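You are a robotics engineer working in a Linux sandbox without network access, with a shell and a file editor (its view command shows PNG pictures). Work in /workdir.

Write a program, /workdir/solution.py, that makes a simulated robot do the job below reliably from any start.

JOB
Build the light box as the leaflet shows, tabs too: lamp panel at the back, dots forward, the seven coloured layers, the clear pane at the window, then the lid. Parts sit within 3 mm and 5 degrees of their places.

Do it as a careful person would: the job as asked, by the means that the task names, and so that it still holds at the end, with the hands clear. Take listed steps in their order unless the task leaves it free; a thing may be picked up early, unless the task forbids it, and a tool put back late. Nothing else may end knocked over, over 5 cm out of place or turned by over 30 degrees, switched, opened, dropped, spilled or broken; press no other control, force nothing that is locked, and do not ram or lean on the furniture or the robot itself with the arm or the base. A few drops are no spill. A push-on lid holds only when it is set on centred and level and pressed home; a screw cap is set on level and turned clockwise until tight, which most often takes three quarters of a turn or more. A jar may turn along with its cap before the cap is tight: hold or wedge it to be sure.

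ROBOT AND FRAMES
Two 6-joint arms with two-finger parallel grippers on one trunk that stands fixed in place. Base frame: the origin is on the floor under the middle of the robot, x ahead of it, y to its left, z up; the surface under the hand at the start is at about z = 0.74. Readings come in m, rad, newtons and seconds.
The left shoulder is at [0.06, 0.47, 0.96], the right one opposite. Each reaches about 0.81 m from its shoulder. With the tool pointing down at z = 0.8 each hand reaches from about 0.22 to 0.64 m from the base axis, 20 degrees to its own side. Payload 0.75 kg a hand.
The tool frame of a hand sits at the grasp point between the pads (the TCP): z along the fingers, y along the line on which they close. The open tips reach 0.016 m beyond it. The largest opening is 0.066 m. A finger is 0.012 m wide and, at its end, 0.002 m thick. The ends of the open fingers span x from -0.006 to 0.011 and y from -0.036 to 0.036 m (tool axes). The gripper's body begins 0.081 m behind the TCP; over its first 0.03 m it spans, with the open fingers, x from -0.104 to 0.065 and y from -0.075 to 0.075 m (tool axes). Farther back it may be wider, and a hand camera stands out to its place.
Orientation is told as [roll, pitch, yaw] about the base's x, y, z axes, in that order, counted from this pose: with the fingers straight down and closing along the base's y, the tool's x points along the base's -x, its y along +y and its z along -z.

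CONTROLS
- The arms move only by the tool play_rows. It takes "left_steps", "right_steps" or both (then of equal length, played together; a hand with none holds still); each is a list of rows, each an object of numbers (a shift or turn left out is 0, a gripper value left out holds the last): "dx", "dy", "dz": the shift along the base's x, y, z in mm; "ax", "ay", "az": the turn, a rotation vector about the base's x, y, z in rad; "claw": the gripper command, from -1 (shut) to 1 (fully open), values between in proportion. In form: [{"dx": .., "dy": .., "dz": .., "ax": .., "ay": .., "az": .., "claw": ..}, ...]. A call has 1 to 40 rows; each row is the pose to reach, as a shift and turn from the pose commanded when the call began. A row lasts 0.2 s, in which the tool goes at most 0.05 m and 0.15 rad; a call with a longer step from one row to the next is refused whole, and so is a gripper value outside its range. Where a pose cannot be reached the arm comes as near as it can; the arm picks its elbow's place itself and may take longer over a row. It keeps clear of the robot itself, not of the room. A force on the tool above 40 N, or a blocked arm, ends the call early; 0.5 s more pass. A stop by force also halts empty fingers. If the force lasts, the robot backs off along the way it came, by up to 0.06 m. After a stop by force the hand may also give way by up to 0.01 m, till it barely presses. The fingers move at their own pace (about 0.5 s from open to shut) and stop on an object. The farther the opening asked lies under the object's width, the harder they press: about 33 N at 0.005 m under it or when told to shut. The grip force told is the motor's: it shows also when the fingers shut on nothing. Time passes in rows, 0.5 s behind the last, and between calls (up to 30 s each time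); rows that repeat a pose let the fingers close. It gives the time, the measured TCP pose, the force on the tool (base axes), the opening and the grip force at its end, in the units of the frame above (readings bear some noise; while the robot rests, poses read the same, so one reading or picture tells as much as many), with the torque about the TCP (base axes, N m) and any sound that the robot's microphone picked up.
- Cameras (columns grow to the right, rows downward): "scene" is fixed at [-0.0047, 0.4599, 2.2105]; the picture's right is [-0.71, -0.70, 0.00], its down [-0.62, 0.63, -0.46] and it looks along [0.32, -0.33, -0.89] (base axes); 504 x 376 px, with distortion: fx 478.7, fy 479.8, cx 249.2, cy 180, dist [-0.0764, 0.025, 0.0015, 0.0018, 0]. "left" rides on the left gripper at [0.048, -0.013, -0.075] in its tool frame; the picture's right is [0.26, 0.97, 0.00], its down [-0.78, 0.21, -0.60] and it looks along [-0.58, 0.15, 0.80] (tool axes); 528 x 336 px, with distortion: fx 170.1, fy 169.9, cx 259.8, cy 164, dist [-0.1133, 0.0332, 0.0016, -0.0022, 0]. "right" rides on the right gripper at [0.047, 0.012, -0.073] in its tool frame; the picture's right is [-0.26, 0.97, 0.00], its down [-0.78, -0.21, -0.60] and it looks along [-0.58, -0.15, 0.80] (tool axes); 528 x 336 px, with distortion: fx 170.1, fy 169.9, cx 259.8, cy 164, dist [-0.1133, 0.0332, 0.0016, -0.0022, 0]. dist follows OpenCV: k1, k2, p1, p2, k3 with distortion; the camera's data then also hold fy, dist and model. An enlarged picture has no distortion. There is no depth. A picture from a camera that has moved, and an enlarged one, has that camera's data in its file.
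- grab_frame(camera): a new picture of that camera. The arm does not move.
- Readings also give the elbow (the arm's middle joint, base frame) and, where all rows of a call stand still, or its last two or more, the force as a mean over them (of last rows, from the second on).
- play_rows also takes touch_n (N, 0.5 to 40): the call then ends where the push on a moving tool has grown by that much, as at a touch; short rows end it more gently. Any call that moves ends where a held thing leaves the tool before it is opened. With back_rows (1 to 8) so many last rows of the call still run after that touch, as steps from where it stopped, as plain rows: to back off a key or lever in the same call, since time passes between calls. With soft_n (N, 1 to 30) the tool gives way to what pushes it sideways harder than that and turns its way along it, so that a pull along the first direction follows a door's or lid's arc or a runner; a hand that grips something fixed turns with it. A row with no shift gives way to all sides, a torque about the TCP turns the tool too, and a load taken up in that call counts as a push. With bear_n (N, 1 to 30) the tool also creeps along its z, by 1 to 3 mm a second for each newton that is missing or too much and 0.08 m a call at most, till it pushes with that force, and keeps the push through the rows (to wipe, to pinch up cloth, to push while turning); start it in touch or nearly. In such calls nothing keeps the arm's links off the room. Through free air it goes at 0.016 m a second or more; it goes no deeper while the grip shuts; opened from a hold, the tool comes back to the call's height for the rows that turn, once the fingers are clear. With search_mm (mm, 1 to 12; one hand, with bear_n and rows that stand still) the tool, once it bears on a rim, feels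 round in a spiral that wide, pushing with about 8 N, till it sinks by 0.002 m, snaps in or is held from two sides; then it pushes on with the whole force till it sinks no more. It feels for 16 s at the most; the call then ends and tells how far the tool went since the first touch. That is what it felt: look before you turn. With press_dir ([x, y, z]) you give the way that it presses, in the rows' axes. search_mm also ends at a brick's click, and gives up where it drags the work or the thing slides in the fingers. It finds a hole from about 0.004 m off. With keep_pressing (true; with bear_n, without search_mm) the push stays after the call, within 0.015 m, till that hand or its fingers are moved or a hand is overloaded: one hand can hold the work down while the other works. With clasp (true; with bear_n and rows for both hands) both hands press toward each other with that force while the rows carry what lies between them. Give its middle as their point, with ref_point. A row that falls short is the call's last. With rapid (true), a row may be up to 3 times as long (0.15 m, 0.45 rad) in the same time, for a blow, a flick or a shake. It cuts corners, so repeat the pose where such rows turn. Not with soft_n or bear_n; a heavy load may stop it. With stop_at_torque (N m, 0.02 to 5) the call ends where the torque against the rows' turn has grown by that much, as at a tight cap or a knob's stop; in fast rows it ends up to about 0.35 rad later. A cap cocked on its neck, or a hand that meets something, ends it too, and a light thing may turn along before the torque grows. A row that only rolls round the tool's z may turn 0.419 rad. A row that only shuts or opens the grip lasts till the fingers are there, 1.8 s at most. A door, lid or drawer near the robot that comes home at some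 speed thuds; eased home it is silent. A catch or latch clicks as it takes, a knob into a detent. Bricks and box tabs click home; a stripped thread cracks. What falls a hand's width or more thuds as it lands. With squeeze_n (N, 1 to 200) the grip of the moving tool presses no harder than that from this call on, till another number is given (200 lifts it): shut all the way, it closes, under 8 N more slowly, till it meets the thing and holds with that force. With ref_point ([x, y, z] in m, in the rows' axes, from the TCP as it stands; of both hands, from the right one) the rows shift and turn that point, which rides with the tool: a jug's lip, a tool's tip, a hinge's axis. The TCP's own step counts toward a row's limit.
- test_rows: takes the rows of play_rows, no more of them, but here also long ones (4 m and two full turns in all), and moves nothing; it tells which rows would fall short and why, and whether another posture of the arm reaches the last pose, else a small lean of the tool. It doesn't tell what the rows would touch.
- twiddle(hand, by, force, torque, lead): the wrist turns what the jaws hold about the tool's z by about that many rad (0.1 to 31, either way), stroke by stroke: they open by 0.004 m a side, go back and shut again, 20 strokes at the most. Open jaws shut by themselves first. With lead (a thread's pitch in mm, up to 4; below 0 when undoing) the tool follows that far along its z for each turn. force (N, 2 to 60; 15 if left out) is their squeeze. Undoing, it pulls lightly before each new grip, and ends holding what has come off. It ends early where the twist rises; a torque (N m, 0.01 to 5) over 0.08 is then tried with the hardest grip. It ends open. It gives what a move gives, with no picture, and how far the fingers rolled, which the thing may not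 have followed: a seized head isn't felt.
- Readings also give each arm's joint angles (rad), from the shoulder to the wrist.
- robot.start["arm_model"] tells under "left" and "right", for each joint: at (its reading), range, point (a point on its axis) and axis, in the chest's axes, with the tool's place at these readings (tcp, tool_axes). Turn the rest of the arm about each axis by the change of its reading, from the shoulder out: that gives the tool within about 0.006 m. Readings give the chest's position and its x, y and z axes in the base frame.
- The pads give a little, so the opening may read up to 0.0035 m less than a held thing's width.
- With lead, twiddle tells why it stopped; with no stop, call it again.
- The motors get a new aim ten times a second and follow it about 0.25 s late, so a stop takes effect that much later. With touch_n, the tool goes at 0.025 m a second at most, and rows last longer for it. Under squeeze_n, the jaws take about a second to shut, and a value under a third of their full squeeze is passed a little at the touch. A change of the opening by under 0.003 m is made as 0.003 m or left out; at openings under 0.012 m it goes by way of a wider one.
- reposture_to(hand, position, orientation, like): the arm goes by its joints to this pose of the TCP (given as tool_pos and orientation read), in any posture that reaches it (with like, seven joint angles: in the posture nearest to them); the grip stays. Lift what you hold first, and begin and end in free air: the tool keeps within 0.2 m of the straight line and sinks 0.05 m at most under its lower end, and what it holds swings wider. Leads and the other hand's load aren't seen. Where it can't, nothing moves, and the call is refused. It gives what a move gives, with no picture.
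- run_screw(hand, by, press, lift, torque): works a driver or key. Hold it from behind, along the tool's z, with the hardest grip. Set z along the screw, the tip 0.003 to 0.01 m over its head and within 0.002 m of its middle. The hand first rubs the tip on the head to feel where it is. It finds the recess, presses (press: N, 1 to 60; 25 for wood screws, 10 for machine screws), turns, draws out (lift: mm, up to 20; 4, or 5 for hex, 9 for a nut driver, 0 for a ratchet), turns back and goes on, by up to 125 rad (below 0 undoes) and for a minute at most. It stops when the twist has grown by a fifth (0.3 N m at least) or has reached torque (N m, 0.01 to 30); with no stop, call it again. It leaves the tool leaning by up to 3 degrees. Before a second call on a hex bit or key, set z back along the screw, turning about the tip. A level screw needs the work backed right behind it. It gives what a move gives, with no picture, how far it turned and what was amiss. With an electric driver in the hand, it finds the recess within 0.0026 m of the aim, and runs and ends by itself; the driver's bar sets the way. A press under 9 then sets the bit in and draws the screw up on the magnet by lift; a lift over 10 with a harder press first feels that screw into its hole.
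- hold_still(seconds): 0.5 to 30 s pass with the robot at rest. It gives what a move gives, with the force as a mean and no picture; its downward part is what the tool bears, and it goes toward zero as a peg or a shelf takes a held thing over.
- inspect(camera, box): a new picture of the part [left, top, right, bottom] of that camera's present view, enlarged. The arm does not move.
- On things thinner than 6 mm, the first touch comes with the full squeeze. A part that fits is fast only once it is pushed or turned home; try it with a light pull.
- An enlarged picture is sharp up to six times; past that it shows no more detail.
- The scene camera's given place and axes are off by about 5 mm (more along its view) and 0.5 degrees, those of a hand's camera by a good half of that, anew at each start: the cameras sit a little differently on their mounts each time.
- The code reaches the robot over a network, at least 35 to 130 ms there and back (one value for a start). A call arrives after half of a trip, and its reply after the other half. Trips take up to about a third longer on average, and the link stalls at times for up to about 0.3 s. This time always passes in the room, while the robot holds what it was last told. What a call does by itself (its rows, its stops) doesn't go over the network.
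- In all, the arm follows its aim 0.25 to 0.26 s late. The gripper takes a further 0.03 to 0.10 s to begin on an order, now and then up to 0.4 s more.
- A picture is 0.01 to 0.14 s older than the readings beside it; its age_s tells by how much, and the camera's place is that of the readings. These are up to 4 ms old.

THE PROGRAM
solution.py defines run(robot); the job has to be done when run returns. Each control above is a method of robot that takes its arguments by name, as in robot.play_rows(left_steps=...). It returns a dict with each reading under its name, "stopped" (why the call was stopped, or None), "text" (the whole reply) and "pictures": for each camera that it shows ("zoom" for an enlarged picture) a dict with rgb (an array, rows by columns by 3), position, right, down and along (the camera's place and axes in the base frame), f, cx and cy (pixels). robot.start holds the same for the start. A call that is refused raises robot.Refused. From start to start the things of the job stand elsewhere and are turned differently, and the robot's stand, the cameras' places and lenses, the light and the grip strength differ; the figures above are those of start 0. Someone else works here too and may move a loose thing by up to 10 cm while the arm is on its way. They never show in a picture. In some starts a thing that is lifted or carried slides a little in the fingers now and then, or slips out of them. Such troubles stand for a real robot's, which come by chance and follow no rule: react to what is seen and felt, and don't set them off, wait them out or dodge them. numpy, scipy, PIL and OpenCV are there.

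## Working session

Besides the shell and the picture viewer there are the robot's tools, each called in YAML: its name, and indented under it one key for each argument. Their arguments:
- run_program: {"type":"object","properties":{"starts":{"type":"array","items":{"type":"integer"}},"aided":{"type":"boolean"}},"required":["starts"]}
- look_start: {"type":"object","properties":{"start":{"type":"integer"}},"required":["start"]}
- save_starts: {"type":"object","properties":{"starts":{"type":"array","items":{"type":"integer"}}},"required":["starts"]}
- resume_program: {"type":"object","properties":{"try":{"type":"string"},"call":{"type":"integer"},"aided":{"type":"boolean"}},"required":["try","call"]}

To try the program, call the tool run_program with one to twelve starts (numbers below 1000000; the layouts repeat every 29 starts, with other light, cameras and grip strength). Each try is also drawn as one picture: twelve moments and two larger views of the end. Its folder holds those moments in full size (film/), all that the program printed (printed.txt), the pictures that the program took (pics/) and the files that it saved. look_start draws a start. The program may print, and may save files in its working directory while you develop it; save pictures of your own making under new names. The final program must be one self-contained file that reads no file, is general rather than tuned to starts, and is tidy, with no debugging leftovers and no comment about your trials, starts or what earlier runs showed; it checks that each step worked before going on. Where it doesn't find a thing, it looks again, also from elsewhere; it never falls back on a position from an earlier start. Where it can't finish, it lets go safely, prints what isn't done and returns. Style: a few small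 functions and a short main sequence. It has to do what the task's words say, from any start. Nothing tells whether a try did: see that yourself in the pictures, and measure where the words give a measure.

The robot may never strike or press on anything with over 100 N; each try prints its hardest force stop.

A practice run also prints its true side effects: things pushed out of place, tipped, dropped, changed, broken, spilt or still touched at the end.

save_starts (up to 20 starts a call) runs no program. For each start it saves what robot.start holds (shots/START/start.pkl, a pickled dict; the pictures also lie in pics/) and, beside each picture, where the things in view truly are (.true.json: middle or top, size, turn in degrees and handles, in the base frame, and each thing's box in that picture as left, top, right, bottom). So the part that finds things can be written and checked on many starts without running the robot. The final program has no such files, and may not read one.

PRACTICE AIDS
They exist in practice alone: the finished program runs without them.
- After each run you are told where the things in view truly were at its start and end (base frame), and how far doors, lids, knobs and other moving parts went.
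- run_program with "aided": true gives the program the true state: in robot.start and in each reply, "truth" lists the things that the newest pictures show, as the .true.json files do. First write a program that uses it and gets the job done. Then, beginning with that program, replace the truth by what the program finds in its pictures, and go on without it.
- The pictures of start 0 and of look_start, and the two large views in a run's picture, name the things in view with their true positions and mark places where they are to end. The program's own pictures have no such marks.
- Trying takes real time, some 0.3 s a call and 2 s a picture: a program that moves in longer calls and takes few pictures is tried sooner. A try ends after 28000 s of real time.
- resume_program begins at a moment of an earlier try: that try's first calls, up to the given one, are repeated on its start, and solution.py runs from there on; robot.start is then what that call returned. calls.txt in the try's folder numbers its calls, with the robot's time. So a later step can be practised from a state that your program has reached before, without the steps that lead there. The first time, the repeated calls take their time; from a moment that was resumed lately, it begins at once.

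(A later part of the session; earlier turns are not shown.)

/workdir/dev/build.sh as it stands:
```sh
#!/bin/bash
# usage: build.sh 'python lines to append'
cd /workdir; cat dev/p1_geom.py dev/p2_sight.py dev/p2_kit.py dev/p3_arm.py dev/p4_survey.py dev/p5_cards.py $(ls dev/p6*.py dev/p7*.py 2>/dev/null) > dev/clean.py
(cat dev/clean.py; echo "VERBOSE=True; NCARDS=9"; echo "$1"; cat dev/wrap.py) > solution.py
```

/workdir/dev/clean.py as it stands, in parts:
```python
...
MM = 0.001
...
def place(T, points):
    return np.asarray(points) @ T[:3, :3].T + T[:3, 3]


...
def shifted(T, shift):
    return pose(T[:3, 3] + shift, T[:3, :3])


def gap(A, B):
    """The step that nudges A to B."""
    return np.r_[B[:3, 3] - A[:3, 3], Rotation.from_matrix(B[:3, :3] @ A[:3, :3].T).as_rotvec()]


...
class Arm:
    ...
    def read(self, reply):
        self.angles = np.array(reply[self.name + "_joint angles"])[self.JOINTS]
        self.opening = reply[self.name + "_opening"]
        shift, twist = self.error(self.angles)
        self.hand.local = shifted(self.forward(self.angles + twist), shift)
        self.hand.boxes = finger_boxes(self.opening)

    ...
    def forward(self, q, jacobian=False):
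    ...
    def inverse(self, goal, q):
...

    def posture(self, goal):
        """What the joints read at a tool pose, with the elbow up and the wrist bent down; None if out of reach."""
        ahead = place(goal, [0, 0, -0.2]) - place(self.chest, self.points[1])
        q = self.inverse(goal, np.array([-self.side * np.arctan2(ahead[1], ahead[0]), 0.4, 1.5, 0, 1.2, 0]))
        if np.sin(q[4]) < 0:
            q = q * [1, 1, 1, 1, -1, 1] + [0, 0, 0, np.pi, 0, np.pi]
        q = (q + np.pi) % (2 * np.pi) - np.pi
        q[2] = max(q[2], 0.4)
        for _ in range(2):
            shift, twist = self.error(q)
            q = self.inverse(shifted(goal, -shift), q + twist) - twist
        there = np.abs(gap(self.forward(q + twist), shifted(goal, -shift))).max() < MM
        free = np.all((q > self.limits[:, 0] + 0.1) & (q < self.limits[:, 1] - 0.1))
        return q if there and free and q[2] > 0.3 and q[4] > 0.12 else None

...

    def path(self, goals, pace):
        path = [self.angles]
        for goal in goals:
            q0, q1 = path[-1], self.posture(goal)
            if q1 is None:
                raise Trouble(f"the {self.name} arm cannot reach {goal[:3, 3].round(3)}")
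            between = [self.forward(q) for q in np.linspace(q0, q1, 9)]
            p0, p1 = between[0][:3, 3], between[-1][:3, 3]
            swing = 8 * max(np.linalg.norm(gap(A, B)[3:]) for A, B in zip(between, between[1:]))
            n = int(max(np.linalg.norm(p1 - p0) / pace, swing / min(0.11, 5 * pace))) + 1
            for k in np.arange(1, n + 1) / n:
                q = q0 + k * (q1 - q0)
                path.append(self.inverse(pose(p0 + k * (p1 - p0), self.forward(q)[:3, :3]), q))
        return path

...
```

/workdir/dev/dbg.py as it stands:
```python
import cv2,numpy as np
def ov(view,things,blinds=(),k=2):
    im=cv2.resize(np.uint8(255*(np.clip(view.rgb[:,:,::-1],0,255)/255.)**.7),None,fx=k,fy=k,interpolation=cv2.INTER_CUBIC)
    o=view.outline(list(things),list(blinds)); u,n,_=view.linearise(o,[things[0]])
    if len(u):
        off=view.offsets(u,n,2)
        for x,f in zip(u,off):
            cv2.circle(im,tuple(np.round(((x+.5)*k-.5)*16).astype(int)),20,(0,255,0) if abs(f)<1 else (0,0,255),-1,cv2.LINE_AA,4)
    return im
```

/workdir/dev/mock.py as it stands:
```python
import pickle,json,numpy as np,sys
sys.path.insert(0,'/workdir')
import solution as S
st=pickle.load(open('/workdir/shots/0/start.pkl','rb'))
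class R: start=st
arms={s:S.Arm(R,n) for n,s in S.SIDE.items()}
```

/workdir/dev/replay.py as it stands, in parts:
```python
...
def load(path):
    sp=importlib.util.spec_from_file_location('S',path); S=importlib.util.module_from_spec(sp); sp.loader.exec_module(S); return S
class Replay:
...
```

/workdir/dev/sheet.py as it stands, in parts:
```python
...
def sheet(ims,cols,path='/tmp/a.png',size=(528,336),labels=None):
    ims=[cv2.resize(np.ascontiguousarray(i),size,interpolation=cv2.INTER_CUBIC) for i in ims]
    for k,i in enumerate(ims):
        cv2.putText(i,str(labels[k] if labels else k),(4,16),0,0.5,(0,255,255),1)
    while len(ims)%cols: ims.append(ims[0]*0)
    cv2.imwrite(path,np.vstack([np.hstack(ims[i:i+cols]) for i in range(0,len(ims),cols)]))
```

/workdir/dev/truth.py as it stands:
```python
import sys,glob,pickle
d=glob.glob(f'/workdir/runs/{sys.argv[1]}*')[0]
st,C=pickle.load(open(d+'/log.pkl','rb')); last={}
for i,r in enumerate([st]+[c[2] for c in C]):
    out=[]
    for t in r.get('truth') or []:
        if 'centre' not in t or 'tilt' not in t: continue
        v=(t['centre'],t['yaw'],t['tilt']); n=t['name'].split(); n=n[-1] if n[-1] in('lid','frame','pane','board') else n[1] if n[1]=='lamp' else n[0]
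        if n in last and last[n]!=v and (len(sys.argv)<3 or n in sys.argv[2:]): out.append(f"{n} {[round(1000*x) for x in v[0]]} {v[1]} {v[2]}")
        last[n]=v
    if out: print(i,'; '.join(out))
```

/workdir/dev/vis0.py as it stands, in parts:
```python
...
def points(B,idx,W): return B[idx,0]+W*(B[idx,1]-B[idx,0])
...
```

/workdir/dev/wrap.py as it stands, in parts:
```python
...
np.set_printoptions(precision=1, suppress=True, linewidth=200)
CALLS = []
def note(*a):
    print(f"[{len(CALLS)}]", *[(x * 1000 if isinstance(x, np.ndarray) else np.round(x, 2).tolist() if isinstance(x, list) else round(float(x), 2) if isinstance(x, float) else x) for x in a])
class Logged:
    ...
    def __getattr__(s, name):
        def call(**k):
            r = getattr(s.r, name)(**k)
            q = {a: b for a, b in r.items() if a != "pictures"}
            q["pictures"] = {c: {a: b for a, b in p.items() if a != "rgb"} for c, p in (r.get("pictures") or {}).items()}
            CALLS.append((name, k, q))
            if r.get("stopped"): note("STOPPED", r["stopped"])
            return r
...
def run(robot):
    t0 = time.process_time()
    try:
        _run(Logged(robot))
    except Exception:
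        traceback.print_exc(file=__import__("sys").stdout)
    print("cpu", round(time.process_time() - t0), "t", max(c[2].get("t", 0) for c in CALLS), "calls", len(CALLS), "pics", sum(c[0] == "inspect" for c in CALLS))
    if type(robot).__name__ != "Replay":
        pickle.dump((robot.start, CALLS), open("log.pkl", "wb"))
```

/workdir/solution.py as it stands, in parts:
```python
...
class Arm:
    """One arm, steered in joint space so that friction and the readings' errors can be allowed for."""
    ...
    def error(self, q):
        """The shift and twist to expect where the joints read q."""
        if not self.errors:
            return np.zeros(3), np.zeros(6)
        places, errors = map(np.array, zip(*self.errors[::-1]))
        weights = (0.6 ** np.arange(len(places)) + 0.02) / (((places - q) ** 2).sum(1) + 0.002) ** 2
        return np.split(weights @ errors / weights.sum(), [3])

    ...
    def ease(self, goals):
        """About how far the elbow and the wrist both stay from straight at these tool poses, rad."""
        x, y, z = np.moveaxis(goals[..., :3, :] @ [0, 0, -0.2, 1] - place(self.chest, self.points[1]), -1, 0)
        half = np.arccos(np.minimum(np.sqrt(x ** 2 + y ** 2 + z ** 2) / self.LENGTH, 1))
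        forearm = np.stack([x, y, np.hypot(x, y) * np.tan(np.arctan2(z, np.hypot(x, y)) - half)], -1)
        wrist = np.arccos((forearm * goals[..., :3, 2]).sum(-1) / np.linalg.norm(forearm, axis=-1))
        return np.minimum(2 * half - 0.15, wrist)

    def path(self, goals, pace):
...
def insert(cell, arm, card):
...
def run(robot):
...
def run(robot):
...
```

run_program:
  starts: [0,3]
  aided: true

```text
start 0: the program ran to its end; ended at 60 s after 43 calls; force stops 0; side effects: none; picture: runs/016_start0/film.png
truly, at the start (base frame, m): clear pane middle [0.432, -0.175, 0.801], turned -90.0 degrees; purple landscape layer middle [0.492, 0.235, 0.801], turned -90.0 degrees; blue landscape layer middle [0.465, -0.175, 0.801], turned -90.0 degrees; teal landscape layer middle [0.452, 0.235, 0.801], turned -90.0 degrees; green landscape layer middle [0.502, -0.175, 0.801], turned -90.0 degrees; yellow landscape layer middle [0.572, 0.235, 0.801], turned -90.0 degrees; orange landscape layer middle [0.532, 0.235, 0.801], turned -90.0 degrees; pink landscape layer middle [0.537, -0.175, 0.801], turned -90.0 degrees; white lamp panel middle [0.612, 0.235, 0.801], turned -90.0 degrees; wooden light box lid middle [0.66, -0.15, 0.776], turned 75.0 degrees; white light box frame middle [0.495, 0.03, 0.794], turned -90.0 degrees; slate project board middle [0.565, 0.03, 0.755], turned -90.0 degrees; teal box right lid wing middle [0.5, 1.006, 0.741], turned to 0.0 degrees (shut 90.0, open 0.0); teal box lid flap middle [0.6, 0.914, 0.741], turned to 0.0 degrees (shut 90.0, open 0.0)
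truly, at the end (base frame, m): clear pane middle [0.431, -0.175, 0.801], turned -90.0 degrees; purple landscape layer middle [0.492, 0.235, 0.801], turned -90.0 degrees; blue landscape layer middle [0.465, -0.175, 0.801], turned -90.0 degrees; teal landscape layer middle [0.45, 0.235, 0.801], turned -90.0 degrees; green landscape layer middle [0.5, -0.175, 0.801], turned -90.0 degrees; yellow landscape layer middle [0.57, 0.235, 0.801], turned -90.0 degrees; orange landscape layer middle [0.53, 0.235, 0.801], turned -90.0 degrees; pink landscape layer middle [0.533, -0.175, 0.801], turned -90.0 degrees; white lamp panel middle [0.61, 0.235, 0.801], turned -90.0 degrees; wooden light box lid middle [0.495, 0.03, 0.861], turned 89.0 degrees
truly, parts that move: teal box right lid wing turns from 90 (shut) to 0 (open) degrees: 0 at the start, 0 to 0 on the way, 0 at the end; teal box lid flap turns from 90 (shut) to 0 (open) degrees: 0 at the start, 0 to 0 on the way, 0 at the end
[14] ease 0.64
[20] knob [-0.9 -1.5 -3.4  2.4  5.6  1.5]
[21] opening 20.8
[26] lid 60 [  2.8  -0.7  59.7   9.3 -19.3  11.8] 0.92
[28] lid 30 [ 0.5 -1.7 28.7 -4.9 -1.6  0.4] 0.92
[30] lid 14 [  6.1  -3.8  12.4   2.6  -4.1 -11.9] 0.91
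[32] lid 14 [ 0.8 -1.2 16.4 -0.6  1.8 -3.2] 0.92
[34] lid 14 [ 1.4 -2.1 13.5  2.5 -2.4 -2.7] 0.89
[36] lid 14 [ -0.5  -0.6  11.7 -11.2   5.    2.5] 0.93
[38] lid -3 [  0.3  -1.1   0.9 -20.    4.6 -11.3] 0.92
[41] lid end [ 0.5 -1.  -0.8 -0.8 -1.1 -9.9] 0.89
cpu 7 t 60.0 calls 43 pics 21

start 3: the program ran to its end; ended at 21 s after 18 calls; force stops 0; side effects: none; picture: runs/016_start3/film.png
truly, at the start (base frame, m): clear pane middle [0.432, -0.175, 0.801], turned -90.0 degrees; purple landscape layer middle [0.492, 0.235, 0.801], turned -90.0 degrees; blue landscape layer middle [0.465, -0.175, 0.801], turned -90.0 degrees; teal landscape layer middle [0.452, 0.235, 0.801], turned -90.0 degrees; green landscape layer middle [0.502, -0.175, 0.801], turned -90.0 degrees; yellow landscape layer middle [0.572, 0.235, 0.801], turned -90.0 degrees; orange landscape layer middle [0.532, 0.235, 0.801], turned -90.0 degrees; pink landscape layer middle [0.537, -0.175, 0.801], turned -90.0 degrees; white lamp panel middle [0.612, 0.235, 0.801], turned -90.0 degrees; wooden light box lid middle [0.668, -0.072, 0.776], turned -18.0 degrees; white light box frame middle [0.495, 0.03, 0.794], turned -90.0 degrees; teal box lid flap middle [0.6, 0.914, 0.741], turned to 0.0 degrees (shut 90.0, open 0.0); slate project board middle [0.565, 0.03, 0.755], turned -90.0 degrees
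truly, at the end (base frame, m): clear pane middle [0.432, -0.175, 0.801], turned -90.0 degrees; purple landscape layer middle [0.492, 0.235, 0.801], turned -90.0 degrees; blue landscape layer middle [0.465, -0.175, 0.801], turned -90.0 degrees; teal landscape layer middle [0.452, 0.235, 0.801], turned -90.0 degrees; green landscape layer middle [0.502, -0.175, 0.801], turned -90.0 degrees; yellow landscape layer middle [0.572, 0.235, 0.801], turned -90.0 degrees; orange landscape layer middle [0.532, 0.235, 0.801], turned -90.0 degrees; pink landscape layer middle [0.537, -0.175, 0.801], turned -90.0 degrees; white lamp panel middle [0.612, 0.235, 0.801], turned -90.0 degrees; wooden light box lid middle [0.668, -0.072, 0.776], turned -18.0 degrees; slate project board middle [0.565, 0.03, 0.755], turned -90.0 degrees; white light box frame middle [0.495, 0.03, 0.794], turned -90.0 degrees; light box leaflet middle [0.874, 0.03, 0.873], turned -90.0 degrees
truly, parts that move: teal box lid flap turns from 90 (shut) to 0 (open) degrees: 0 at the start, 0 to 0 on the way, 0 at the end
Traceback (most recent call last):
  File "solution.py", line 895, in run
    _run(Logged(robot))
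    ~~~~^^^^^^^^^^^^^^^
  File "solution.py", line 851, in run
    shift_lid(cell, plan_stop(cell, seats))
    ~~~~~~~~~^^^^^^^^^^^^^^^^^^^^^^^^^^^^^^
  File "solution.py", line 822, in shift_lid
    pick_lid(cell, arm, grip)
    ~~~~~~~~^^^^^^^^^^^^^^^^^
  File "solution.py", line 776, in pick_lid
    arm.move(lid.pose @ grip, pace=0.008)
    ~~~~~~~~^^^^^^^^^^^^^^^^^^^^^^^^^^^^^
  File "solution.py", line 458, in move
    path = self.path(goals, pace)
  File "solution.py", line 445, in path
    raise Trouble(f"the {self.name} arm cannot reach {goal[:3, 3].round(3)}")
<run_path>.Trouble: the right arm cannot reach [ 0.7 -0.1  0.8]
cpu 5 t 20.5 calls 18 pics 12
```

```bash
cd /workdir/dev && cat > /tmp/t7.py <<'E'
import sys; sys.path.insert(0,'/workdir/dev')
from replay import *
S=load('/workdir/solution.py'); S.VERBOSE=True
np.set_printoptions(precision=3,suppress=True,linewidth=170)
P=S.Arm.posture
def post(self,goal):
    q=P(self,goal); print('   posture',goal[:3,3],q,'ease',round(float(self.ease(goal)),2),self.error(self.angles))
    return q
S.Arm.posture=post
ims=[]
S.HOOK=lambda v,t,m,b: ims.append(ov(v[0],t,b))
try: S.run(Replay(glob.glob('/workdir/runs/016_start3')[0]))
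except End: pass
sheet(ims[-4:],2,size=(800,508))
E
python3 /tmp/t7.py | tail -22 | cut -c1-220; ls -la /tmp/a.png
```

```text
   posture [ 0.641 -0.098  0.822] [ 0.466  1.038  0.915  0.812  0.517 -1.167] ease 0.52 [array([-0.009, -0.01 ,  0.001]), array([0.   , 0.   , 0.   , 0.014, 0.03 , 0.062])]
[18]   loc right hand [ 0.503  0.477 -0.415 -1.556 -0.989 -0.113] [0.85]
   posture [ 0.652 -0.082  0.806] None ease 0.53 [array([-0.009, -0.009,  0.001]), array([0.   , 0.   , 0.   , 0.011, 0.029, 0.063])]
Traceback (most recent call last):
  File "/workdir/solution.py", line 895, in run
    _run(Logged(robot))
    ~~~~^^^^^^^^^^^^^^^
  File "/workdir/solution.py", line 851, in run
    shift_lid(cell, plan_stop(cell, seats))
    ~~~~~~~~~^^^^^^^^^^^^^^^^^^^^^^^^^^^^^^
  File "/workdir/solution.py", line 822, in shift_lid
    pick_lid(cell, arm, grip)
    ~~~~~~~~^^^^^^^^^^^^^^^^^
  File "/workdir/solution.py", line 776, in pick_lid
    arm.move(lid.pose @ grip, pace=0.008)
    ~~~~~~~~^^^^^^^^^^^^^^^^^^^^^^^^^^^^^
  File "/workdir/solution.py", line 458, in move
    path = self.path(goals, pace)
  File "/workdir/solution.py", line 445, in path
    raise Trouble(f"the {self.name} arm cannot reach {goal[:3, 3].round(3)}")
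S.Trouble: the right arm cannot reach [ 0.652 -0.082  0.806]
cpu 7 t 20.5 calls 18 pics 12
-rw-r--r-- 1 agent agent 1646024 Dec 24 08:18 /tmp/a.png
```

```bash
cd /workdir/dev && python3 - <<'E'
s=open('p3_arm.py').read()
a=s.index('    def posture'); b=s.index('    def path')
s=s[:a]+'''    def wrist(self, goals):
        """The wrist's bearing and elevation from the shoulder at these tool poses, and half the elbow's bend."""
        x, y, z = np.moveaxis(goals[..., :3, :] @ [0, 0, -0.2, 1] - place(self.chest, self.points[1]), -1, 0)
        half = np.arccos(np.minimum(np.sqrt(x ** 2 + y ** 2 + z ** 2) / self.LENGTH, 1))
        return np.arctan2(y, x), np.arctan2(z, np.hypot(x, y)), half

    def ease(self, goals):
        """About how far the elbow and the wrist both stay from straight at these tool poses, rad."""
        bearing, elevation, half = self.wrist(goals)
        pitch = elevation - half
        forearm = np.stack([np.cos(bearing) * np.cos(pitch), np.sin(bearing) * np.cos(pitch), np.sin(pitch)], -1)
        return np.minimum(2 * half - 0.15, np.arccos((forearm * goals[..., :3, 2]).sum(-1)))

    def posture(self, goal):
        """What the joints read at a tool pose, with the elbow up and the wrist bent down; None if out of reach."""
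        bearing, elevation, half = self.wrist(goal)
        q = np.array([-self.side * bearing, 1.37 - elevation - half, max(0.2 + 2 * half, 0.4), 0, 0, 0])
        q[3:] = Rotation.from_matrix(self.forward(q)[:3, :3].T @ goal[:3, :3]).as_euler("ZYZ")
        q[[3, 5]] *= -self.side
        for _ in range(2):
            shift, twist = self.error(q)
            q = self.inverse(shifted(goal, -shift), q + twist) - twist
        there = np.abs(gap(self.forward(q + twist), shifted(goal, -shift))).max() < MM
        free = np.all((q > self.limits[:, 0] + 0.1) & (q < self.limits[:, 1] - 0.1))
        return q if there and free and q[2] > 0.3 and q[4] > 0.12 else None

'''+s[b:]
open('p3_arm.py','w').write(s)
E
./build.sh 'VERBOSE=False; NCARDS=9'; python3 /tmp/t6.py | head -8; cat > /tmp/t8.py <<'E'
import sys,time; sys.path.insert(0,'/workdir/dev')
from mock import *
from clean import *
rng=np.random.default_rng(0)
for a in arms.values():
    bad=n=0; t=time.time()
    for k in range(300):
        q=np.array([rng.uniform(-1.2,1.2),rng.uniform(-.2,1.1),rng.uniform(.5,2.2),rng.uniform(-2,2),rng.uniform(.2,2),rng.uniform(-2.5,2.5)])
        p=a.posture(a.forward(q)); n+=1
        if p is None or np.abs(p-q).max()>1e-2: bad+=1; print(q.round(2),p)
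    print(a.name,bad,n,time.time()-t)
E
python3 /tmp/t8.py | tail
```

```text
0 0.65 right lean 0.87 [([ 1.01, -1.  ,  0.65,  1.41]), ([ 1.03, -0.9 ,  0.83,  1.34])]
1 0.66 right lean 0.60 [([ 1.09,  0.51,  0.69, -0.91]), ([ 1.01,  0.11,  0.74, -0.18])]
2 0.72 right lean 0.87 [([ 1.07, -1.04,  0.73,  1.54]), ([ 1.38, -1.03,  0.89,  1.66])]
3 0.02 right lean 0.87 [None, ([ 0.68, -0.87,  1.17,  1.41])] stop [ 0.67 -0.21] 0.69 0.45 0.4s
4 0.41 right lean 0.87 [([ 0.82, -0.67,  0.47,  0.87]), ([ 0.78,  0.88,  1.09, -1.41])]
5 0.52 right lean 0.78 [([ 0.86, -0.53,  0.54,  0.74]), ([ 1.16,  0.61,  0.58, -0.87])]
6 0.63 right lean 0.60 [([ 0.97, -0.49,  0.75,  0.89]), ([ 1.  ,  0.19,  0.76, -0.33])]
7 0.58 right lean 0.87 [([ 0.98, -0.95,  0.58,  1.3 ]), ([ 1.  ,  0.9 ,  0.87, -1.36])]
left 0 300 0.3022806644439697
right 0 300 0.3148651123046875
```

```bash
cd /workdir/dev && python3 - <<'E'
s=open('wrap.py').read()
s=s.replace('''    print(f"[{len(CALLS)}]", *[''','''    print(f"[{len(CALLS)}]", file=OUT, *[''')
s=s.replace("CALLS = []","CALLS = []; OUT = None")
s=s.replace('''    t0 = time.process_time()
''','''    global OUT
    t0 = time.process_time()
    if type(robot).__name__ != "Replay": OUT = open("notes.txt", "w", buffering=1)
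''')
s=s.replace('''            if r.get("stopped"): note("STOPPED", r["stopped"])''','''            if r.get("stopped"): note("STOPPED", r["stopped"]); print(len(CALLS), "STOPPED", r["stopped"])''')
s=s.replace('''        traceback.print_exc(file=__import__("sys").stdout)''','''        print(*[l.strip()[-110:] for l in traceback.format_exc().splitlines()[3:] if "~" not in l and "^" not in l][-7:], sep="\\n")''')
open('wrap.py','w').write(s)
E
./build.sh 'VERBOSE=False; NCARDS=9'
```

```text
(no output)
```

run_program:
  starts: [3,2,7,10,12,13]
  aided: true

```text
start 3: the program ran to its end; ended at 416 s after 295 calls; force stops 0; side effects: none; picture: runs/017_start3/film.png
truly, at the start (base frame, m): clear pane middle [0.432, -0.175, 0.801], turned -90.0 degrees; purple landscape layer middle [0.492, 0.235, 0.801], turned -90.0 degrees; blue landscape layer middle [0.465, -0.175, 0.801], turned -90.0 degrees; teal landscape layer middle [0.452, 0.235, 0.801], turned -90.0 degrees; green landscape layer middle [0.502, -0.175, 0.801], turned -90.0 degrees; yellow landscape layer middle [0.572, 0.235, 0.801], turned -90.0 degrees; orange landscape layer middle [0.532, 0.235, 0.801], turned -90.0 degrees; pink landscape layer middle [0.537, -0.175, 0.801], turned -90.0 degrees; white lamp panel middle [0.612, 0.235, 0.801], turned -90.0 degrees; wooden light box lid middle [0.668, -0.072, 0.776], turned -18.0 degrees; white light box frame middle [0.495, 0.03, 0.794], turned -90.0 degrees; teal box lid flap middle [0.6, 0.914, 0.741], turned to 0.0 degrees (shut 90.0, open 0.0); slate project board middle [0.565, 0.03, 0.755], turned -90.0 degrees
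truly, at the end (base frame, m): clear pane middle [0.449, 0.03, 0.809], turned -90.0 degrees; purple landscape layer middle [0.46, 0.03, 0.809], turned -90.0 degrees; blue landscape layer middle [0.471, 0.029, 0.809], turned -90.0 degrees; teal landscape layer middle [0.483, 0.03, 0.809], turned -91.0 degrees; green landscape layer middle [0.494, 0.029, 0.809], turned -90.0 degrees; yellow landscape layer middle [0.504, 0.029, 0.809], turned -90.0 degrees; orange landscape layer middle [0.516, 0.029, 0.809], turned -90.0 degrees; pink landscape layer middle [0.527, 0.029, 0.809], turned -90.0 degrees; white lamp panel middle [0.537, 0.03, 0.809], turned -90.0 degrees; wooden light box lid middle [0.667, -0.073, 0.776], turned -18.0 degrees; slate project board middle [0.564, 0.029, 0.755], turned -90.0 degrees; white light box frame middle [0.494, 0.03, 0.794], turned -90.0 degrees; light box leaflet middle [0.874, 0.03, 0.873], turned -90.0 degrees
truly, parts that move: teal box lid flap turns from 90 (shut) to 0 (open) degrees: 0 at the start, 0 to 0 on the way, 0 at the end
File "solution.py", line 779, in pick_lid
arm.move(lid.pose @ grip, pace=0.008)
File "solution.py", line 461, in move
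path = self.path(goals, pace)
File "solution.py", line 448, in path
raise Trouble(f"the {self.name} arm cannot reach {goal[:3, 3].round(3)}")
<run_path>.Trouble: the right arm cannot reach [ 0.7 -0.1  0.8]
cpu 54 t 415.6 calls 295 pics 146

start 2: the program ran to its end; ended at 72 s after 51 calls; force stops 0; side effects: scene pink is still touched; picture: runs/017_start2/film.png
truly, at the start (base frame, m): clear pane middle [0.432, -0.275, 0.801], turned -90.0 degrees; purple landscape layer middle [0.492, 0.135, 0.801], turned -90.0 degrees; blue landscape layer middle [0.465, -0.275, 0.801], turned -90.0 degrees; teal landscape layer middle [0.452, 0.135, 0.801], turned -90.0 degrees; green landscape layer middle [0.502, -0.275, 0.801], turned -90.0 degrees; yellow landscape layer middle [0.572, 0.135, 0.801], turned -90.0 degrees; orange landscape layer middle [0.532, 0.135, 0.801], turned -90.0 degrees; pink landscape layer middle [0.537, -0.275, 0.801], turned -90.0 degrees; white lamp panel middle [0.612, 0.135, 0.801], turned -90.0 degrees; wooden light box lid middle [0.662, -0.195, 0.776], turned -99.0 degrees; white light box frame middle [0.495, -0.07, 0.794], turned -90.0 degrees; slate project board middle [0.565, -0.07, 0.755], turned -90.0 degrees; teal box lid flap middle [0.6, 0.814, 0.741], turned to 0.0 degrees (shut 90.0, open 0.0); teal box right lid wing middle [0.501, 0.905, 0.741], turned to 0.0 degrees (shut 90.0, open 0.0)
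truly, at the end (base frame, m): clear pane middle [0.43, -0.275, 0.801], turned -90.0 degrees; purple landscape layer middle [0.49, 0.136, 0.801], turned -90.0 degrees; blue landscape layer middle [0.465, -0.275, 0.801], turned -90.0 degrees; teal landscape layer middle [0.45, 0.135, 0.801], turned -90.0 degrees; green landscape layer middle [0.5, -0.275, 0.801], turned -90.0 degrees; yellow landscape layer middle [0.57, 0.135, 0.801], turned -90.0 degrees; orange landscape layer middle [0.53, 0.135, 0.801], turned -90.0 degrees; pink landscape layer middle [0.519, -0.065, 0.929], turned -90.0 degrees; white lamp panel middle [0.484, -0.013, 0.844], turned -75.0 degrees; wooden light box lid middle [0.662, -0.195, 0.776], turned -99.0 degrees; white light box frame middle [0.496, -0.008, 0.794], turned -64.0 degrees; slate project board middle [0.565, -0.07, 0.755], turned -90.0 degrees; light box leaflet middle [0.875, -0.13, 0.873], turned -91.0 degrees
truly, parts that move: teal box lid flap turns from 90 (shut) to 0 (open) degrees: 0 at the start, 0 to 0 on the way, 0 at the end; teal box right lid wing turns from 90 (shut) to 0 (open) degrees: 0 at the start, 0 to 0 on the way, 0 at the end
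File "solution.py", line 723, in insert
track(cell, arm, card, 3)
File "solution.py", line 709, in track
views = [sight(cell, arm, WIDE_BOX, still), sight(cell, other, FRONT_BOX, still)]
File "solution.py", line 663, in sight
raise Trouble(f"the {arm.name} camera does not show what it should")
<run_path>.Trouble: the right camera does not show what it should
cpu 11 t 71.5 calls 51 pics 26

start 7: the program ran to its end; ended at 26 s after 19 calls; force stops 0; side effects: none; picture: runs/017_start7/film.png
truly, at the start (base frame, m): clear pane middle [0.432, -0.175, 0.801], turned -90.0 degrees; purple landscape layer middle [0.492, 0.235, 0.801], turned -90.0 degrees; blue landscape layer middle [0.465, -0.175, 0.801], turned -90.0 degrees; teal landscape layer middle [0.452, 0.235, 0.801], turned -90.0 degrees; green landscape layer middle [0.502, -0.175, 0.801], turned -90.0 degrees; yellow landscape layer middle [0.572, 0.235, 0.801], turned -90.0 degrees; orange landscape layer middle [0.532, 0.235, 0.801], turned -90.0 degrees; pink landscape layer middle [0.537, -0.175, 0.801], turned -90.0 degrees; white lamp panel middle [0.612, 0.235, 0.801], turned -90.0 degrees; wooden light box lid middle [0.657, -0.121, 0.776], turned -178.0 degrees; white light box frame middle [0.495, 0.03, 0.794], turned -90.0 degrees; slate project board middle [0.565, 0.03, 0.755], turned -90.0 degrees; teal box lid flap middle [0.6, 0.914, 0.741], turned to 0.0 degrees (shut 90.0, open 0.0); teal box right lid wing middle [0.5, 1.006, 0.741], turned to 0.0 degrees (shut 90.0, open 0.0)
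truly, at the end (base frame, m): clear pane middle [0.432, -0.175, 0.801], turned -90.0 degrees; purple landscape layer middle [0.492, 0.235, 0.801], turned -90.0 degrees; blue landscape layer middle [0.465, -0.175, 0.801], turned -90.0 degrees; teal landscape layer middle [0.45, 0.235, 0.801], turned -90.0 degrees; green landscape layer middle [0.5, -0.175, 0.801], turned -90.0 degrees; yellow landscape layer middle [0.57, 0.235, 0.801], turned -90.0 degrees; orange landscape layer middle [0.53, 0.235, 0.801], turned -90.0 degrees; pink landscape layer middle [0.535, -0.175, 0.801], turned -90.0 degrees; white lamp panel middle [0.613, 0.329, 0.801], turned -90.0 degrees; wooden light box lid middle [0.657, -0.121, 0.776], turned -178.0 degrees; white light box frame middle [0.495, 0.03, 0.794], turned -90.0 degrees; slate project board middle [0.565, 0.03, 0.755], turned -90.0 degrees; light box leaflet middle [0.866, 0.01, 0.873], turned -87.0 degrees
truly, parts that move: teal box lid flap turns from 90 (shut) to 0 (open) degrees: 0 at the start, 0 to 0 on the way, 0 at the end; teal box right lid wing turns from 90 (shut) to 0 (open) degrees: 0 at the start, 0 to 0 on the way, 0 at the end
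19 STOPPED stopped in row 5 (left hand): the held thing left the tool; the commanded pose is now the measured one
File "solution.py", line 703, in pick
arm.move(shifted(arm.hand.pose, up(108)))
File "solution.py", line 472, in move
self.play(orders[1:] + orders[-1:], claw)
File "solution.py", line 492, in play
raise Trouble(f"the {self.name} arm was stopped: {reply['stopped']}")
topped: stopped in row 5 (left hand): the held thing left the tool; the commanded pose is now the measured one
cpu 5 t 25.6 calls 19 pics 11

start 10: the program ran to its end; ended at 417 s after 299 calls; force stops 0; side effects: scene lid is still touched; picture: runs/017_start10/film.png
truly, at the start (base frame, m): clear pane middle [0.432, -0.175, 0.801], turned -90.0 degrees; purple landscape layer middle [0.492, 0.235, 0.801], turned -90.0 degrees; blue landscape layer middle [0.465, -0.175, 0.801], turned -90.0 degrees; teal landscape layer middle [0.452, 0.235, 0.801], turned -90.0 degrees; green landscape layer middle [0.502, -0.175, 0.801], turned -90.0 degrees; yellow landscape layer middle [0.572, 0.235, 0.801], turned -90.0 degrees; orange landscape layer middle [0.532, 0.235, 0.801], turned -90.0 degrees; pink landscape layer middle [0.537, -0.175, 0.801], turned -90.0 degrees; white lamp panel middle [0.612, 0.235, 0.801], turned -90.0 degrees; wooden light box lid middle [0.663, -0.155, 0.776], turned -144.0 degrees; white light box frame middle [0.495, 0.03, 0.794], turned -90.0 degrees; teal box right lid wing middle [0.501, 1.005, 0.741], turned to 0.0 degrees (shut 90.0, open 0.0); teal box lid flap middle [0.6, 0.914, 0.741], turned to 0.0 degrees (shut 90.0, open 0.0); slate project board middle [0.565, 0.03, 0.755], turned -90.0 degrees
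truly, at the end (base frame, m): clear pane middle [0.444, 0.03, 0.811], turned -89.0 degrees; purple landscape layer middle [0.44, 0.028, 0.86], turned -109.0 degrees; blue landscape layer middle [0.465, 0.03, 0.813], turned -89.0 degrees; teal landscape layer middle [0.477, 0.03, 0.815], turned -89.0 degrees; green landscape layer middle [0.487, 0.03, 0.816], turned -89.0 degrees; yellow landscape layer middle [0.498, 0.03, 0.818], turned -89.0 degrees; orange landscape layer middle [0.509, 0.031, 0.819], turned -89.0 degrees; pink landscape layer middle [0.52, 0.03, 0.821], turned -89.0 degrees; white lamp panel middle [0.531, 0.031, 0.822], turned -89.0 degrees; wooden light box lid middle [0.499, 0.026, 0.894], turned -91.0 degrees; white light box frame middle [0.49, 0.03, 0.802], turned -89.0 degrees; slate project board middle [0.565, 0.03, 0.755], turned -90.0 degrees; light box leaflet middle [0.88, 0.008, 0.873], turned -91.0 degrees
truly, parts that move: teal box right lid wing turns from 90 (shut) to 0 (open) degrees: 0 at the start, 0 to 0 on the way, 0 at the end; teal box lid flap turns from 90 (shut) to 0 (open) degrees: 0 at the start, 0 to 0 on the way, 0 at the end
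File "solution.py", line 800, in lower
s = track_lid(cell, other, spread)
File "solution.py", line 790, in track_lid
view = sight(cell, watcher, FRONT_BOX, built(cell))
File "solution.py", line 663, in sight
raise Trouble(f"the {arm.name} camera does not show what it should")
<run_path>.Trouble: the left camera does not show what it should
cpu 53 t 416.7 calls 299 pics 145

start 12: the program ran to its end; ended at 429 s after 323 calls; force stops 0; side effects: scene lid is still touched; picture: runs/017_start12/film.png
truly, at the start (base frame, m): clear pane middle [0.432, -0.175, 0.801], turned -90.0 degrees; purple landscape layer middle [0.492, 0.235, 0.801], turned -90.0 degrees; blue landscape layer middle [0.465, -0.175, 0.801], turned -90.0 degrees; teal landscape layer middle [0.452, 0.235, 0.801], turned -90.0 degrees; green landscape layer middle [0.502, -0.175, 0.801], turned -90.0 degrees; yellow landscape layer middle [0.572, 0.235, 0.801], turned -90.0 degrees; orange landscape layer middle [0.532, 0.235, 0.801], turned -90.0 degrees; pink landscape layer middle [0.537, -0.175, 0.801], turned -90.0 degrees; white lamp panel middle [0.612, 0.235, 0.801], turned -90.0 degrees; wooden light box lid middle [0.633, -0.085, 0.776], turned 88.0 degrees; white light box frame middle [0.495, 0.03, 0.794], turned -90.0 degrees; slate project board middle [0.565, 0.03, 0.755], turned -90.0 degrees
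truly, at the end (base frame, m): clear pane middle [0.41, 0.037, 0.858], turned -78.0 degrees; purple landscape layer middle [0.43, 0.034, 0.863], turned -107.0 degrees; blue landscape layer middle [0.426, 0.029, 0.867], turned -80.0 degrees; teal landscape layer middle [0.459, 0.029, 0.817], turned -98.0 degrees; green landscape layer middle [0.47, 0.028, 0.819], turned -98.0 degrees; yellow landscape layer middle [0.48, 0.027, 0.822], turned -98.0 degrees; orange landscape layer middle [0.491, 0.025, 0.824], turned -98.0 degrees; pink landscape layer middle [0.502, 0.024, 0.826], turned -98.0 degrees; white lamp panel middle [0.513, 0.022, 0.828], turned -98.0 degrees; wooden light box lid middle [0.489, 0.022, 0.899], turned 89.0 degrees; white light box frame middle [0.473, 0.028, 0.805], turned -98.0 degrees; slate project board middle [0.565, 0.03, 0.755], turned -90.0 degrees; light box leaflet middle [0.853, 0.072, 0.873], turned -92.0 degrees
File "solution.py", line 800, in lower
s = track_lid(cell, other, spread)
File "solution.py", line 790, in track_lid
view = sight(cell, watcher, FRONT_BOX, built(cell))
File "solution.py", line 663, in sight
raise Trouble(f"the {arm.name} camera does not show what it should")
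<run_path>.Trouble: the left camera does not show what it should
cpu 61 t 429.2 calls 323 pics 161

start 13: the program ran to its end; ended at 449 s after 310 calls; force stops 0; side effects: none; picture: runs/017_start13/film.png
truly, at the start (base frame, m): clear pane middle [0.432, -0.175, 0.801], turned -90.0 degrees; purple landscape layer middle [0.492, 0.235, 0.801], turned -90.0 degrees; blue landscape layer middle [0.465, -0.175, 0.801], turned -90.0 degrees; teal landscape layer middle [0.452, 0.235, 0.801], turned -90.0 degrees; green landscape layer middle [0.502, -0.175, 0.801], turned -90.0 degrees; yellow landscape layer middle [0.572, 0.235, 0.801], turned -90.0 degrees; orange landscape layer middle [0.532, 0.235, 0.801], turned -90.0 degrees; pink landscape layer middle [0.537, -0.175, 0.801], turned -90.0 degrees; white lamp panel middle [0.612, 0.235, 0.801], turned -90.0 degrees; wooden light box lid middle [0.658, -0.136, 0.776], turned 101.0 degrees; white light box frame middle [0.495, 0.03, 0.794], turned -90.0 degrees; slate project board middle [0.565, 0.03, 0.755], turned -90.0 degrees; teal box lid flap middle [0.6, 0.914, 0.741], turned to 0.0 degrees (shut 90.0, open 0.0); teal box right lid wing middle [0.501, 1.005, 0.741], turned to 0.0 degrees (shut 90.0, open 0.0)
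truly, at the end (base frame, m): clear pane middle [0.451, 0.029, 0.809], turned -90.0 degrees; purple landscape layer middle [0.463, 0.029, 0.809], turned -90.0 degrees; teal landscape layer middle [0.484, 0.029, 0.809], turned -90.0 degrees; orange landscape layer middle [0.518, 0.029, 0.809], turned -90.0 degrees; wooden light box lid middle [0.496, 0.032, 0.865], turned 90.0 degrees
truly, parts that move: teal box lid flap turns from 90 (shut) to 0 (open) degrees: 0 at the start, 0 to 0 on the way, 0 at the end; teal box right lid wing turns from 90 (shut) to 0 (open) degrees: 0 at the start, 0 to 0 on the way, 0 at the end
cpu 56 t 448.6 calls 310 pics 149
```

```bash
cd /workdir; echo "--2"; python3 dev/truth.py 017_start2 frame lamp pink| cut -c1-200; cat runs/017_start2/notes.txt | cut -c1-170 | tail -12; echo "--7"; python3 dev/truth.py 017_start7 lamp frame lid; cat runs/017_start7/notes.txt; cat runs/017_start7/calls.txt | tail -9 | cut -c1-150
```

```text
--2
17 pink [535, -275, 801] -90.0 0; lamp [613, 135, 801] -90.0 4
18 lamp [613, 134, 829] -89.0 3
19 lamp [616, 138, 938] -89.0 3
20 lamp [617, 137, 941] -89.0 2
22 lamp [540, -70, 933] -89.0 1
23 lamp [540, -69, 933] -89.0 1
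25 lamp [547, -67, 921] -89.0 0
26 lamp [539, -71, 897] -90.0 0
29 lamp [544, -69, 888] -91.0 4; frame [497, -69, 794] -91.0 0
32 lamp [557, -65, 878] -92.0 14; frame [504, -70, 799] -93.0 5
35 lamp [537, -73, 862] -98.0 35; frame [498, -69, 794] -92.0 0
36 lamp [527, -65, 859] -86.0 39; frame [490, -64, 794] -87.0 0
37 lamp [524, -65, 859] -92.0 40
45 pink [534, -275, 802] -90.0 1
46 pink [535, -274, 834] -90.0 1
47 pink [537, -271, 945] -90.0 1
48 pink [537, -271, 947] -90.0 1
50 pink [518, -63, 929] -90.0 1; lamp [483, -13, 849] -74.0 81; frame [496, -8, 794] -64.0 0
51 pink [519, -64, 929] -90.0 1; lamp [484, -13, 845] -75.0 85
[12] rack [-20.6  33.   78.6 -45.1 -46.9  24.5] 0.78 0.82
[14] rack [ 2.4 22.3 17.3  6.4  0.5 -0.3] 0.73 0.73
[16] rack [ 2.5 -2.2  0.8  0.1 -0.1 -0.6] 0.81 0.81
[24] card lamp  [  0.8   0.8 131.    6.3  -4.6  19.4] [  2.4   1.5  -1.7 -10.8   3.1   6.2] [0.83, 0.97] [0.81, 0.86]
[28] card lamp  [-0.  -1.3 94.6  3.2  0.3 -1.4] [  3.3   1.6  -1.6 -12.3   4.6   5.9] [0.74, 0.99] [0.83, 0.86]
[31] card lamp  [  1.2  -1.5  85.9 -63.1  43.9  -3.1] [ -0.   -3.3  -0.4  38.2 -41.1   4.6] [0.97, 0.9] [0.76, 0.84]
[34] card lamp  [ 22.2   3.8  70.1 -75.5 -44.1  23.3] [ -6.8  -3.3   0.2  34.2 -73.   -2.1] [0.18, 0.37] [0.39, 0.43]
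[38] seated [-0.   0.   1.  -0.2  0.3 -0. ] 0.17
[40] rack [-17.  -15.5  95.   35.   86.1  25.7] 0.74 0.78
[42] rack [ -0.7 -21.   15.   -3.9   4.1   6.6] 0.78 0.92
[44] rack [-1.8  2.3 -1.7 -2.9  1.8  3.5] 0.77 0.87
--7
17 lamp [613, 235, 802] -90.0 3
18 lamp [614, 236, 829] -90.0 3
19 lamp [613, 329, 801] -90.0 4
[12] rack [-26.2  41.5  69.  -19.7  41.2  68.9] 0.82 0.76
[14] rack [ 4.  22.4 21.   6.4 -2.5 -1.8] 0.84 0.83
[16] rack [ 2.3 -0.9 -0.7 -0.4  2.8 -2.7] 0.87 0.76
[19] STOPPED stopped in row 5 (left hand): the held thing left the tool; the commanded pose is now the measured one
11 15.3 s play_rows
12 15.5 s inspect
13 17.9 s play_rows
14 18.0 s inspect
15 20.1 s play_rows
16 20.2 s inspect
17 22.1 s play_rows
18 23.7 s play_rows
19 25.6 s play_rows
```

```bash
cd /workdir && for s in 3 10 12 13; do echo "-- $s"; python3 dev/truth.py 017_start$s frame lid board | cut -c1-150 | tail -14; grep -E "seated|lid|ease|knob" runs/017_start$s/notes.txt | cut -c1-100; done
```

```text
-- 3
267 lid [667, -73, 776] -18.0 0; frame [494, 30, 794] -90.0 0; board [564, 29, 755] -90.0 0
[38] seated [-0.   0.1 -1.6 -0.8 -0.2 -0.1] 0.88
[75] seated [ 0.  -0.  -0.3  4.  -0.2 -0.1] 0.85
[112] seated [ 0.  -0.1 -0.3  3.   0.1 -0.1] 0.83
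[138] seated [ 0.   0.1 -0.6  0.7 -0.1 -0.3] 0.87
[169] seated [ 0.  -0.2 -0.2  2.   0.1  0.2] 0.96
[200] seated [-0.   0.1 -0.   0.5 -0.2 -0.2] 0.89
[231] seated [-0.1 -0.1 -0.3  0.4 -0.6  0.4] 0.92
[259] seated [-0.  -0.  -0.2 -0.9 -0.4  0.2] 0.92
[287] seated [-0.  -0.1 -0.2  0.8 -0.5  0.2] 0.98
-- 10
278 frame [497, 30, 794] -89.0 0
292 lid [663, -156, 777] -144.0 0
293 lid [651, -155, 813] -144.0 1
294 lid [634, -154, 929] -144.0 1
295 lid [635, -154, 933] -144.0 0
296 lid [503, 23, 928] -90.0 1
298 lid [499, 26, 894] -91.0 4; frame [490, 30, 802] -89.0 8
[38] seated [ 0.   0.1 -0.1 -2.7 -0.   0. ] 0.87
[69] seated [ 0.  -0.  -0.1  3.7  0.1 -0.2] 0.94
[97] seated [-0.   0.  -0.7 -0.1 -0.4  0. ] 0.72
[123] seated [ 0.   0.  -0.8  1.  -0.1 -0.2] 0.71
[154] seated [-0.  -0.1 -0.4  1.4 -0.2 -0.1] 0.75
[182] seated [ 0.  -0.1 -0.1  2.3 -0.5 -0. ] 0.64
[219] seated [-0.1 -0.1 -0.2  0.6 -0.5  0.2] 0.95
[250] seated [ -0.1  -0.  -15.1  -0.1  -1.2   0.1] 0.36
[281] seated [ 0.   0.  -0.3  0.2 -0.2  0. ] 1.0
[285] ease 0.61
[291] knob [-1.2 -1.2  0.2  0.5  0.1  2.2]
[297] lid 60 [  9.2  -9.7  66.1   8.3 -11.7  -0.1] 0.98
-- 12
228 frame [500, 37, 794] -88.0 0
229 frame [495, 32, 794] -92.0 0
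247 frame [495, 32, 794] -91.0 0
256 frame [494, 32, 794] -91.0 0
259 frame [494, 31, 794] -91.0 0
268 frame [495, 31, 794] -92.0 0
269 frame [493, 32, 794] -91.0 0
316 lid [633, -86, 776] 88.0 0
317 lid [625, -86, 814] 88.0 1
318 lid [603, -85, 924] 88.0 1
319 lid [604, -84, 927] 88.0 1
320 lid [508, 21, 929] 89.0 2; frame [485, 27, 795] -96.0 0
321 lid [509, 21, 929] 89.0 2
322 lid [489, 22, 899] 89.0 3; frame [473, 28, 805] -98.0 11
[41] seated [ 0.  -0.  -1.1  3.5 -0.2 -0.2] 0.94
[72] seated [ 0.   0.1 -0.9 -3.8  0.2  0.1] 0.79
[103] seated [-0.   0.1 -0.1 -1.7  0.   0.1] 0.97
[135] seated [ 0.   0.1 -0.4  0.6 -0.1 -0.2] 0.96
[163] seated [ 0.1  0.  -0.6 -0.1  0.2 -0. ] 0.78
[194] seated [ 0.   0.1 -0.3 -1.2  0.  -0.2] 0.88
[231] seated [ -0.1   0.1 -23.4  -2.7  -0.8   0.1] 0.28
[271] seated [ -0.   -0.2 -18.6   1.8  -0.5   0.1] 0.59
[305] seated [ 0.   0.  -6.6 -0.3  0.1  0.1] 0.61
[309] ease 0.6
[315] knob [-1.7 -0.8 -3.   1.6  3.1  2.6]
[321] lid 60 [ 26.2  -4.5  66.2 -40.9  -1.3  16.6] 0.92
-- 13
244 frame [496, 29, 794] -90.0 0
257 board [565, 30, 754] -90.0 0
258 board [565, 30, 755] -90.0 0
292 lid [658, -136, 777] 101.0 0
293 lid [655, -145, 818] 101.0 0
294 lid [644, -158, 930] 101.0 0
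295 lid [645, -158, 934] 101.0 0
296 lid [492, 34, 928] 91.0 2
298 lid [495, 30, 891] 89.0 0
300 lid [496, 30, 877] 89.0 0
302 lid [494, 31, 877] 89.0 0
304 lid [496, 32, 867] 90.0 2
306 lid [496, 32, 865] 90.0 3
[41] seated [ 0.  -0.1 -0.9  4.8  0.2 -0.2] 0.81
[72] seated [ 0.   0.1 -0.2  0.7 -0.1 -0.1] 0.86
[103] seated [-0.  -0.  -0.6  1.1 -0.2  0.1] 0.67
[132] seated [ 0.  -0.  -0.6  1.1 -0.2 -0.2] 0.66
[166] seated [ 0.1 -0.2  0.1  0.9 -1.2  0.4] 0.88
[194] seated [ 0.   0.  -0.7  0.  -0.2 -0. ] 0.66
[222] seated [ 0.1 -0.1  0.2 -1.8 -2.7  1.1] 0.93
[250] seated [-0.   0.   0.2  0.4 -0.6 -0. ] 0.85
[281] seated [-0.  -0.1 -0.1 -0.  -0.7  0.2] 0.96
[285] ease 0.56
[291] knob [-0.8 -0.4 -1.3 -0.4 -0.1 -0. ]
[297] lid 60 [ -0.5   2.1  66.3  21.5 -26.6  35.9] 0.9
[299] lid 30 [  0.5  -1.8  28.2  -3.4  -0.2 -14.3] 0.91
[301] lid 14 [ 1.8 -1.6 13.5 -4.5 -0.  -1.9] 0.89
[303] lid 14 [-0.3 -0.3 13.8 -2.4 -0.9 -1.5] 0.91
[305] lid -3 [  1.3  -0.4   4.  -29.7  -0.2   6.9] 0.9
[308] lid end [  0.9  -0.1   2.5 -54.    0.4   8.9] 0.88
```

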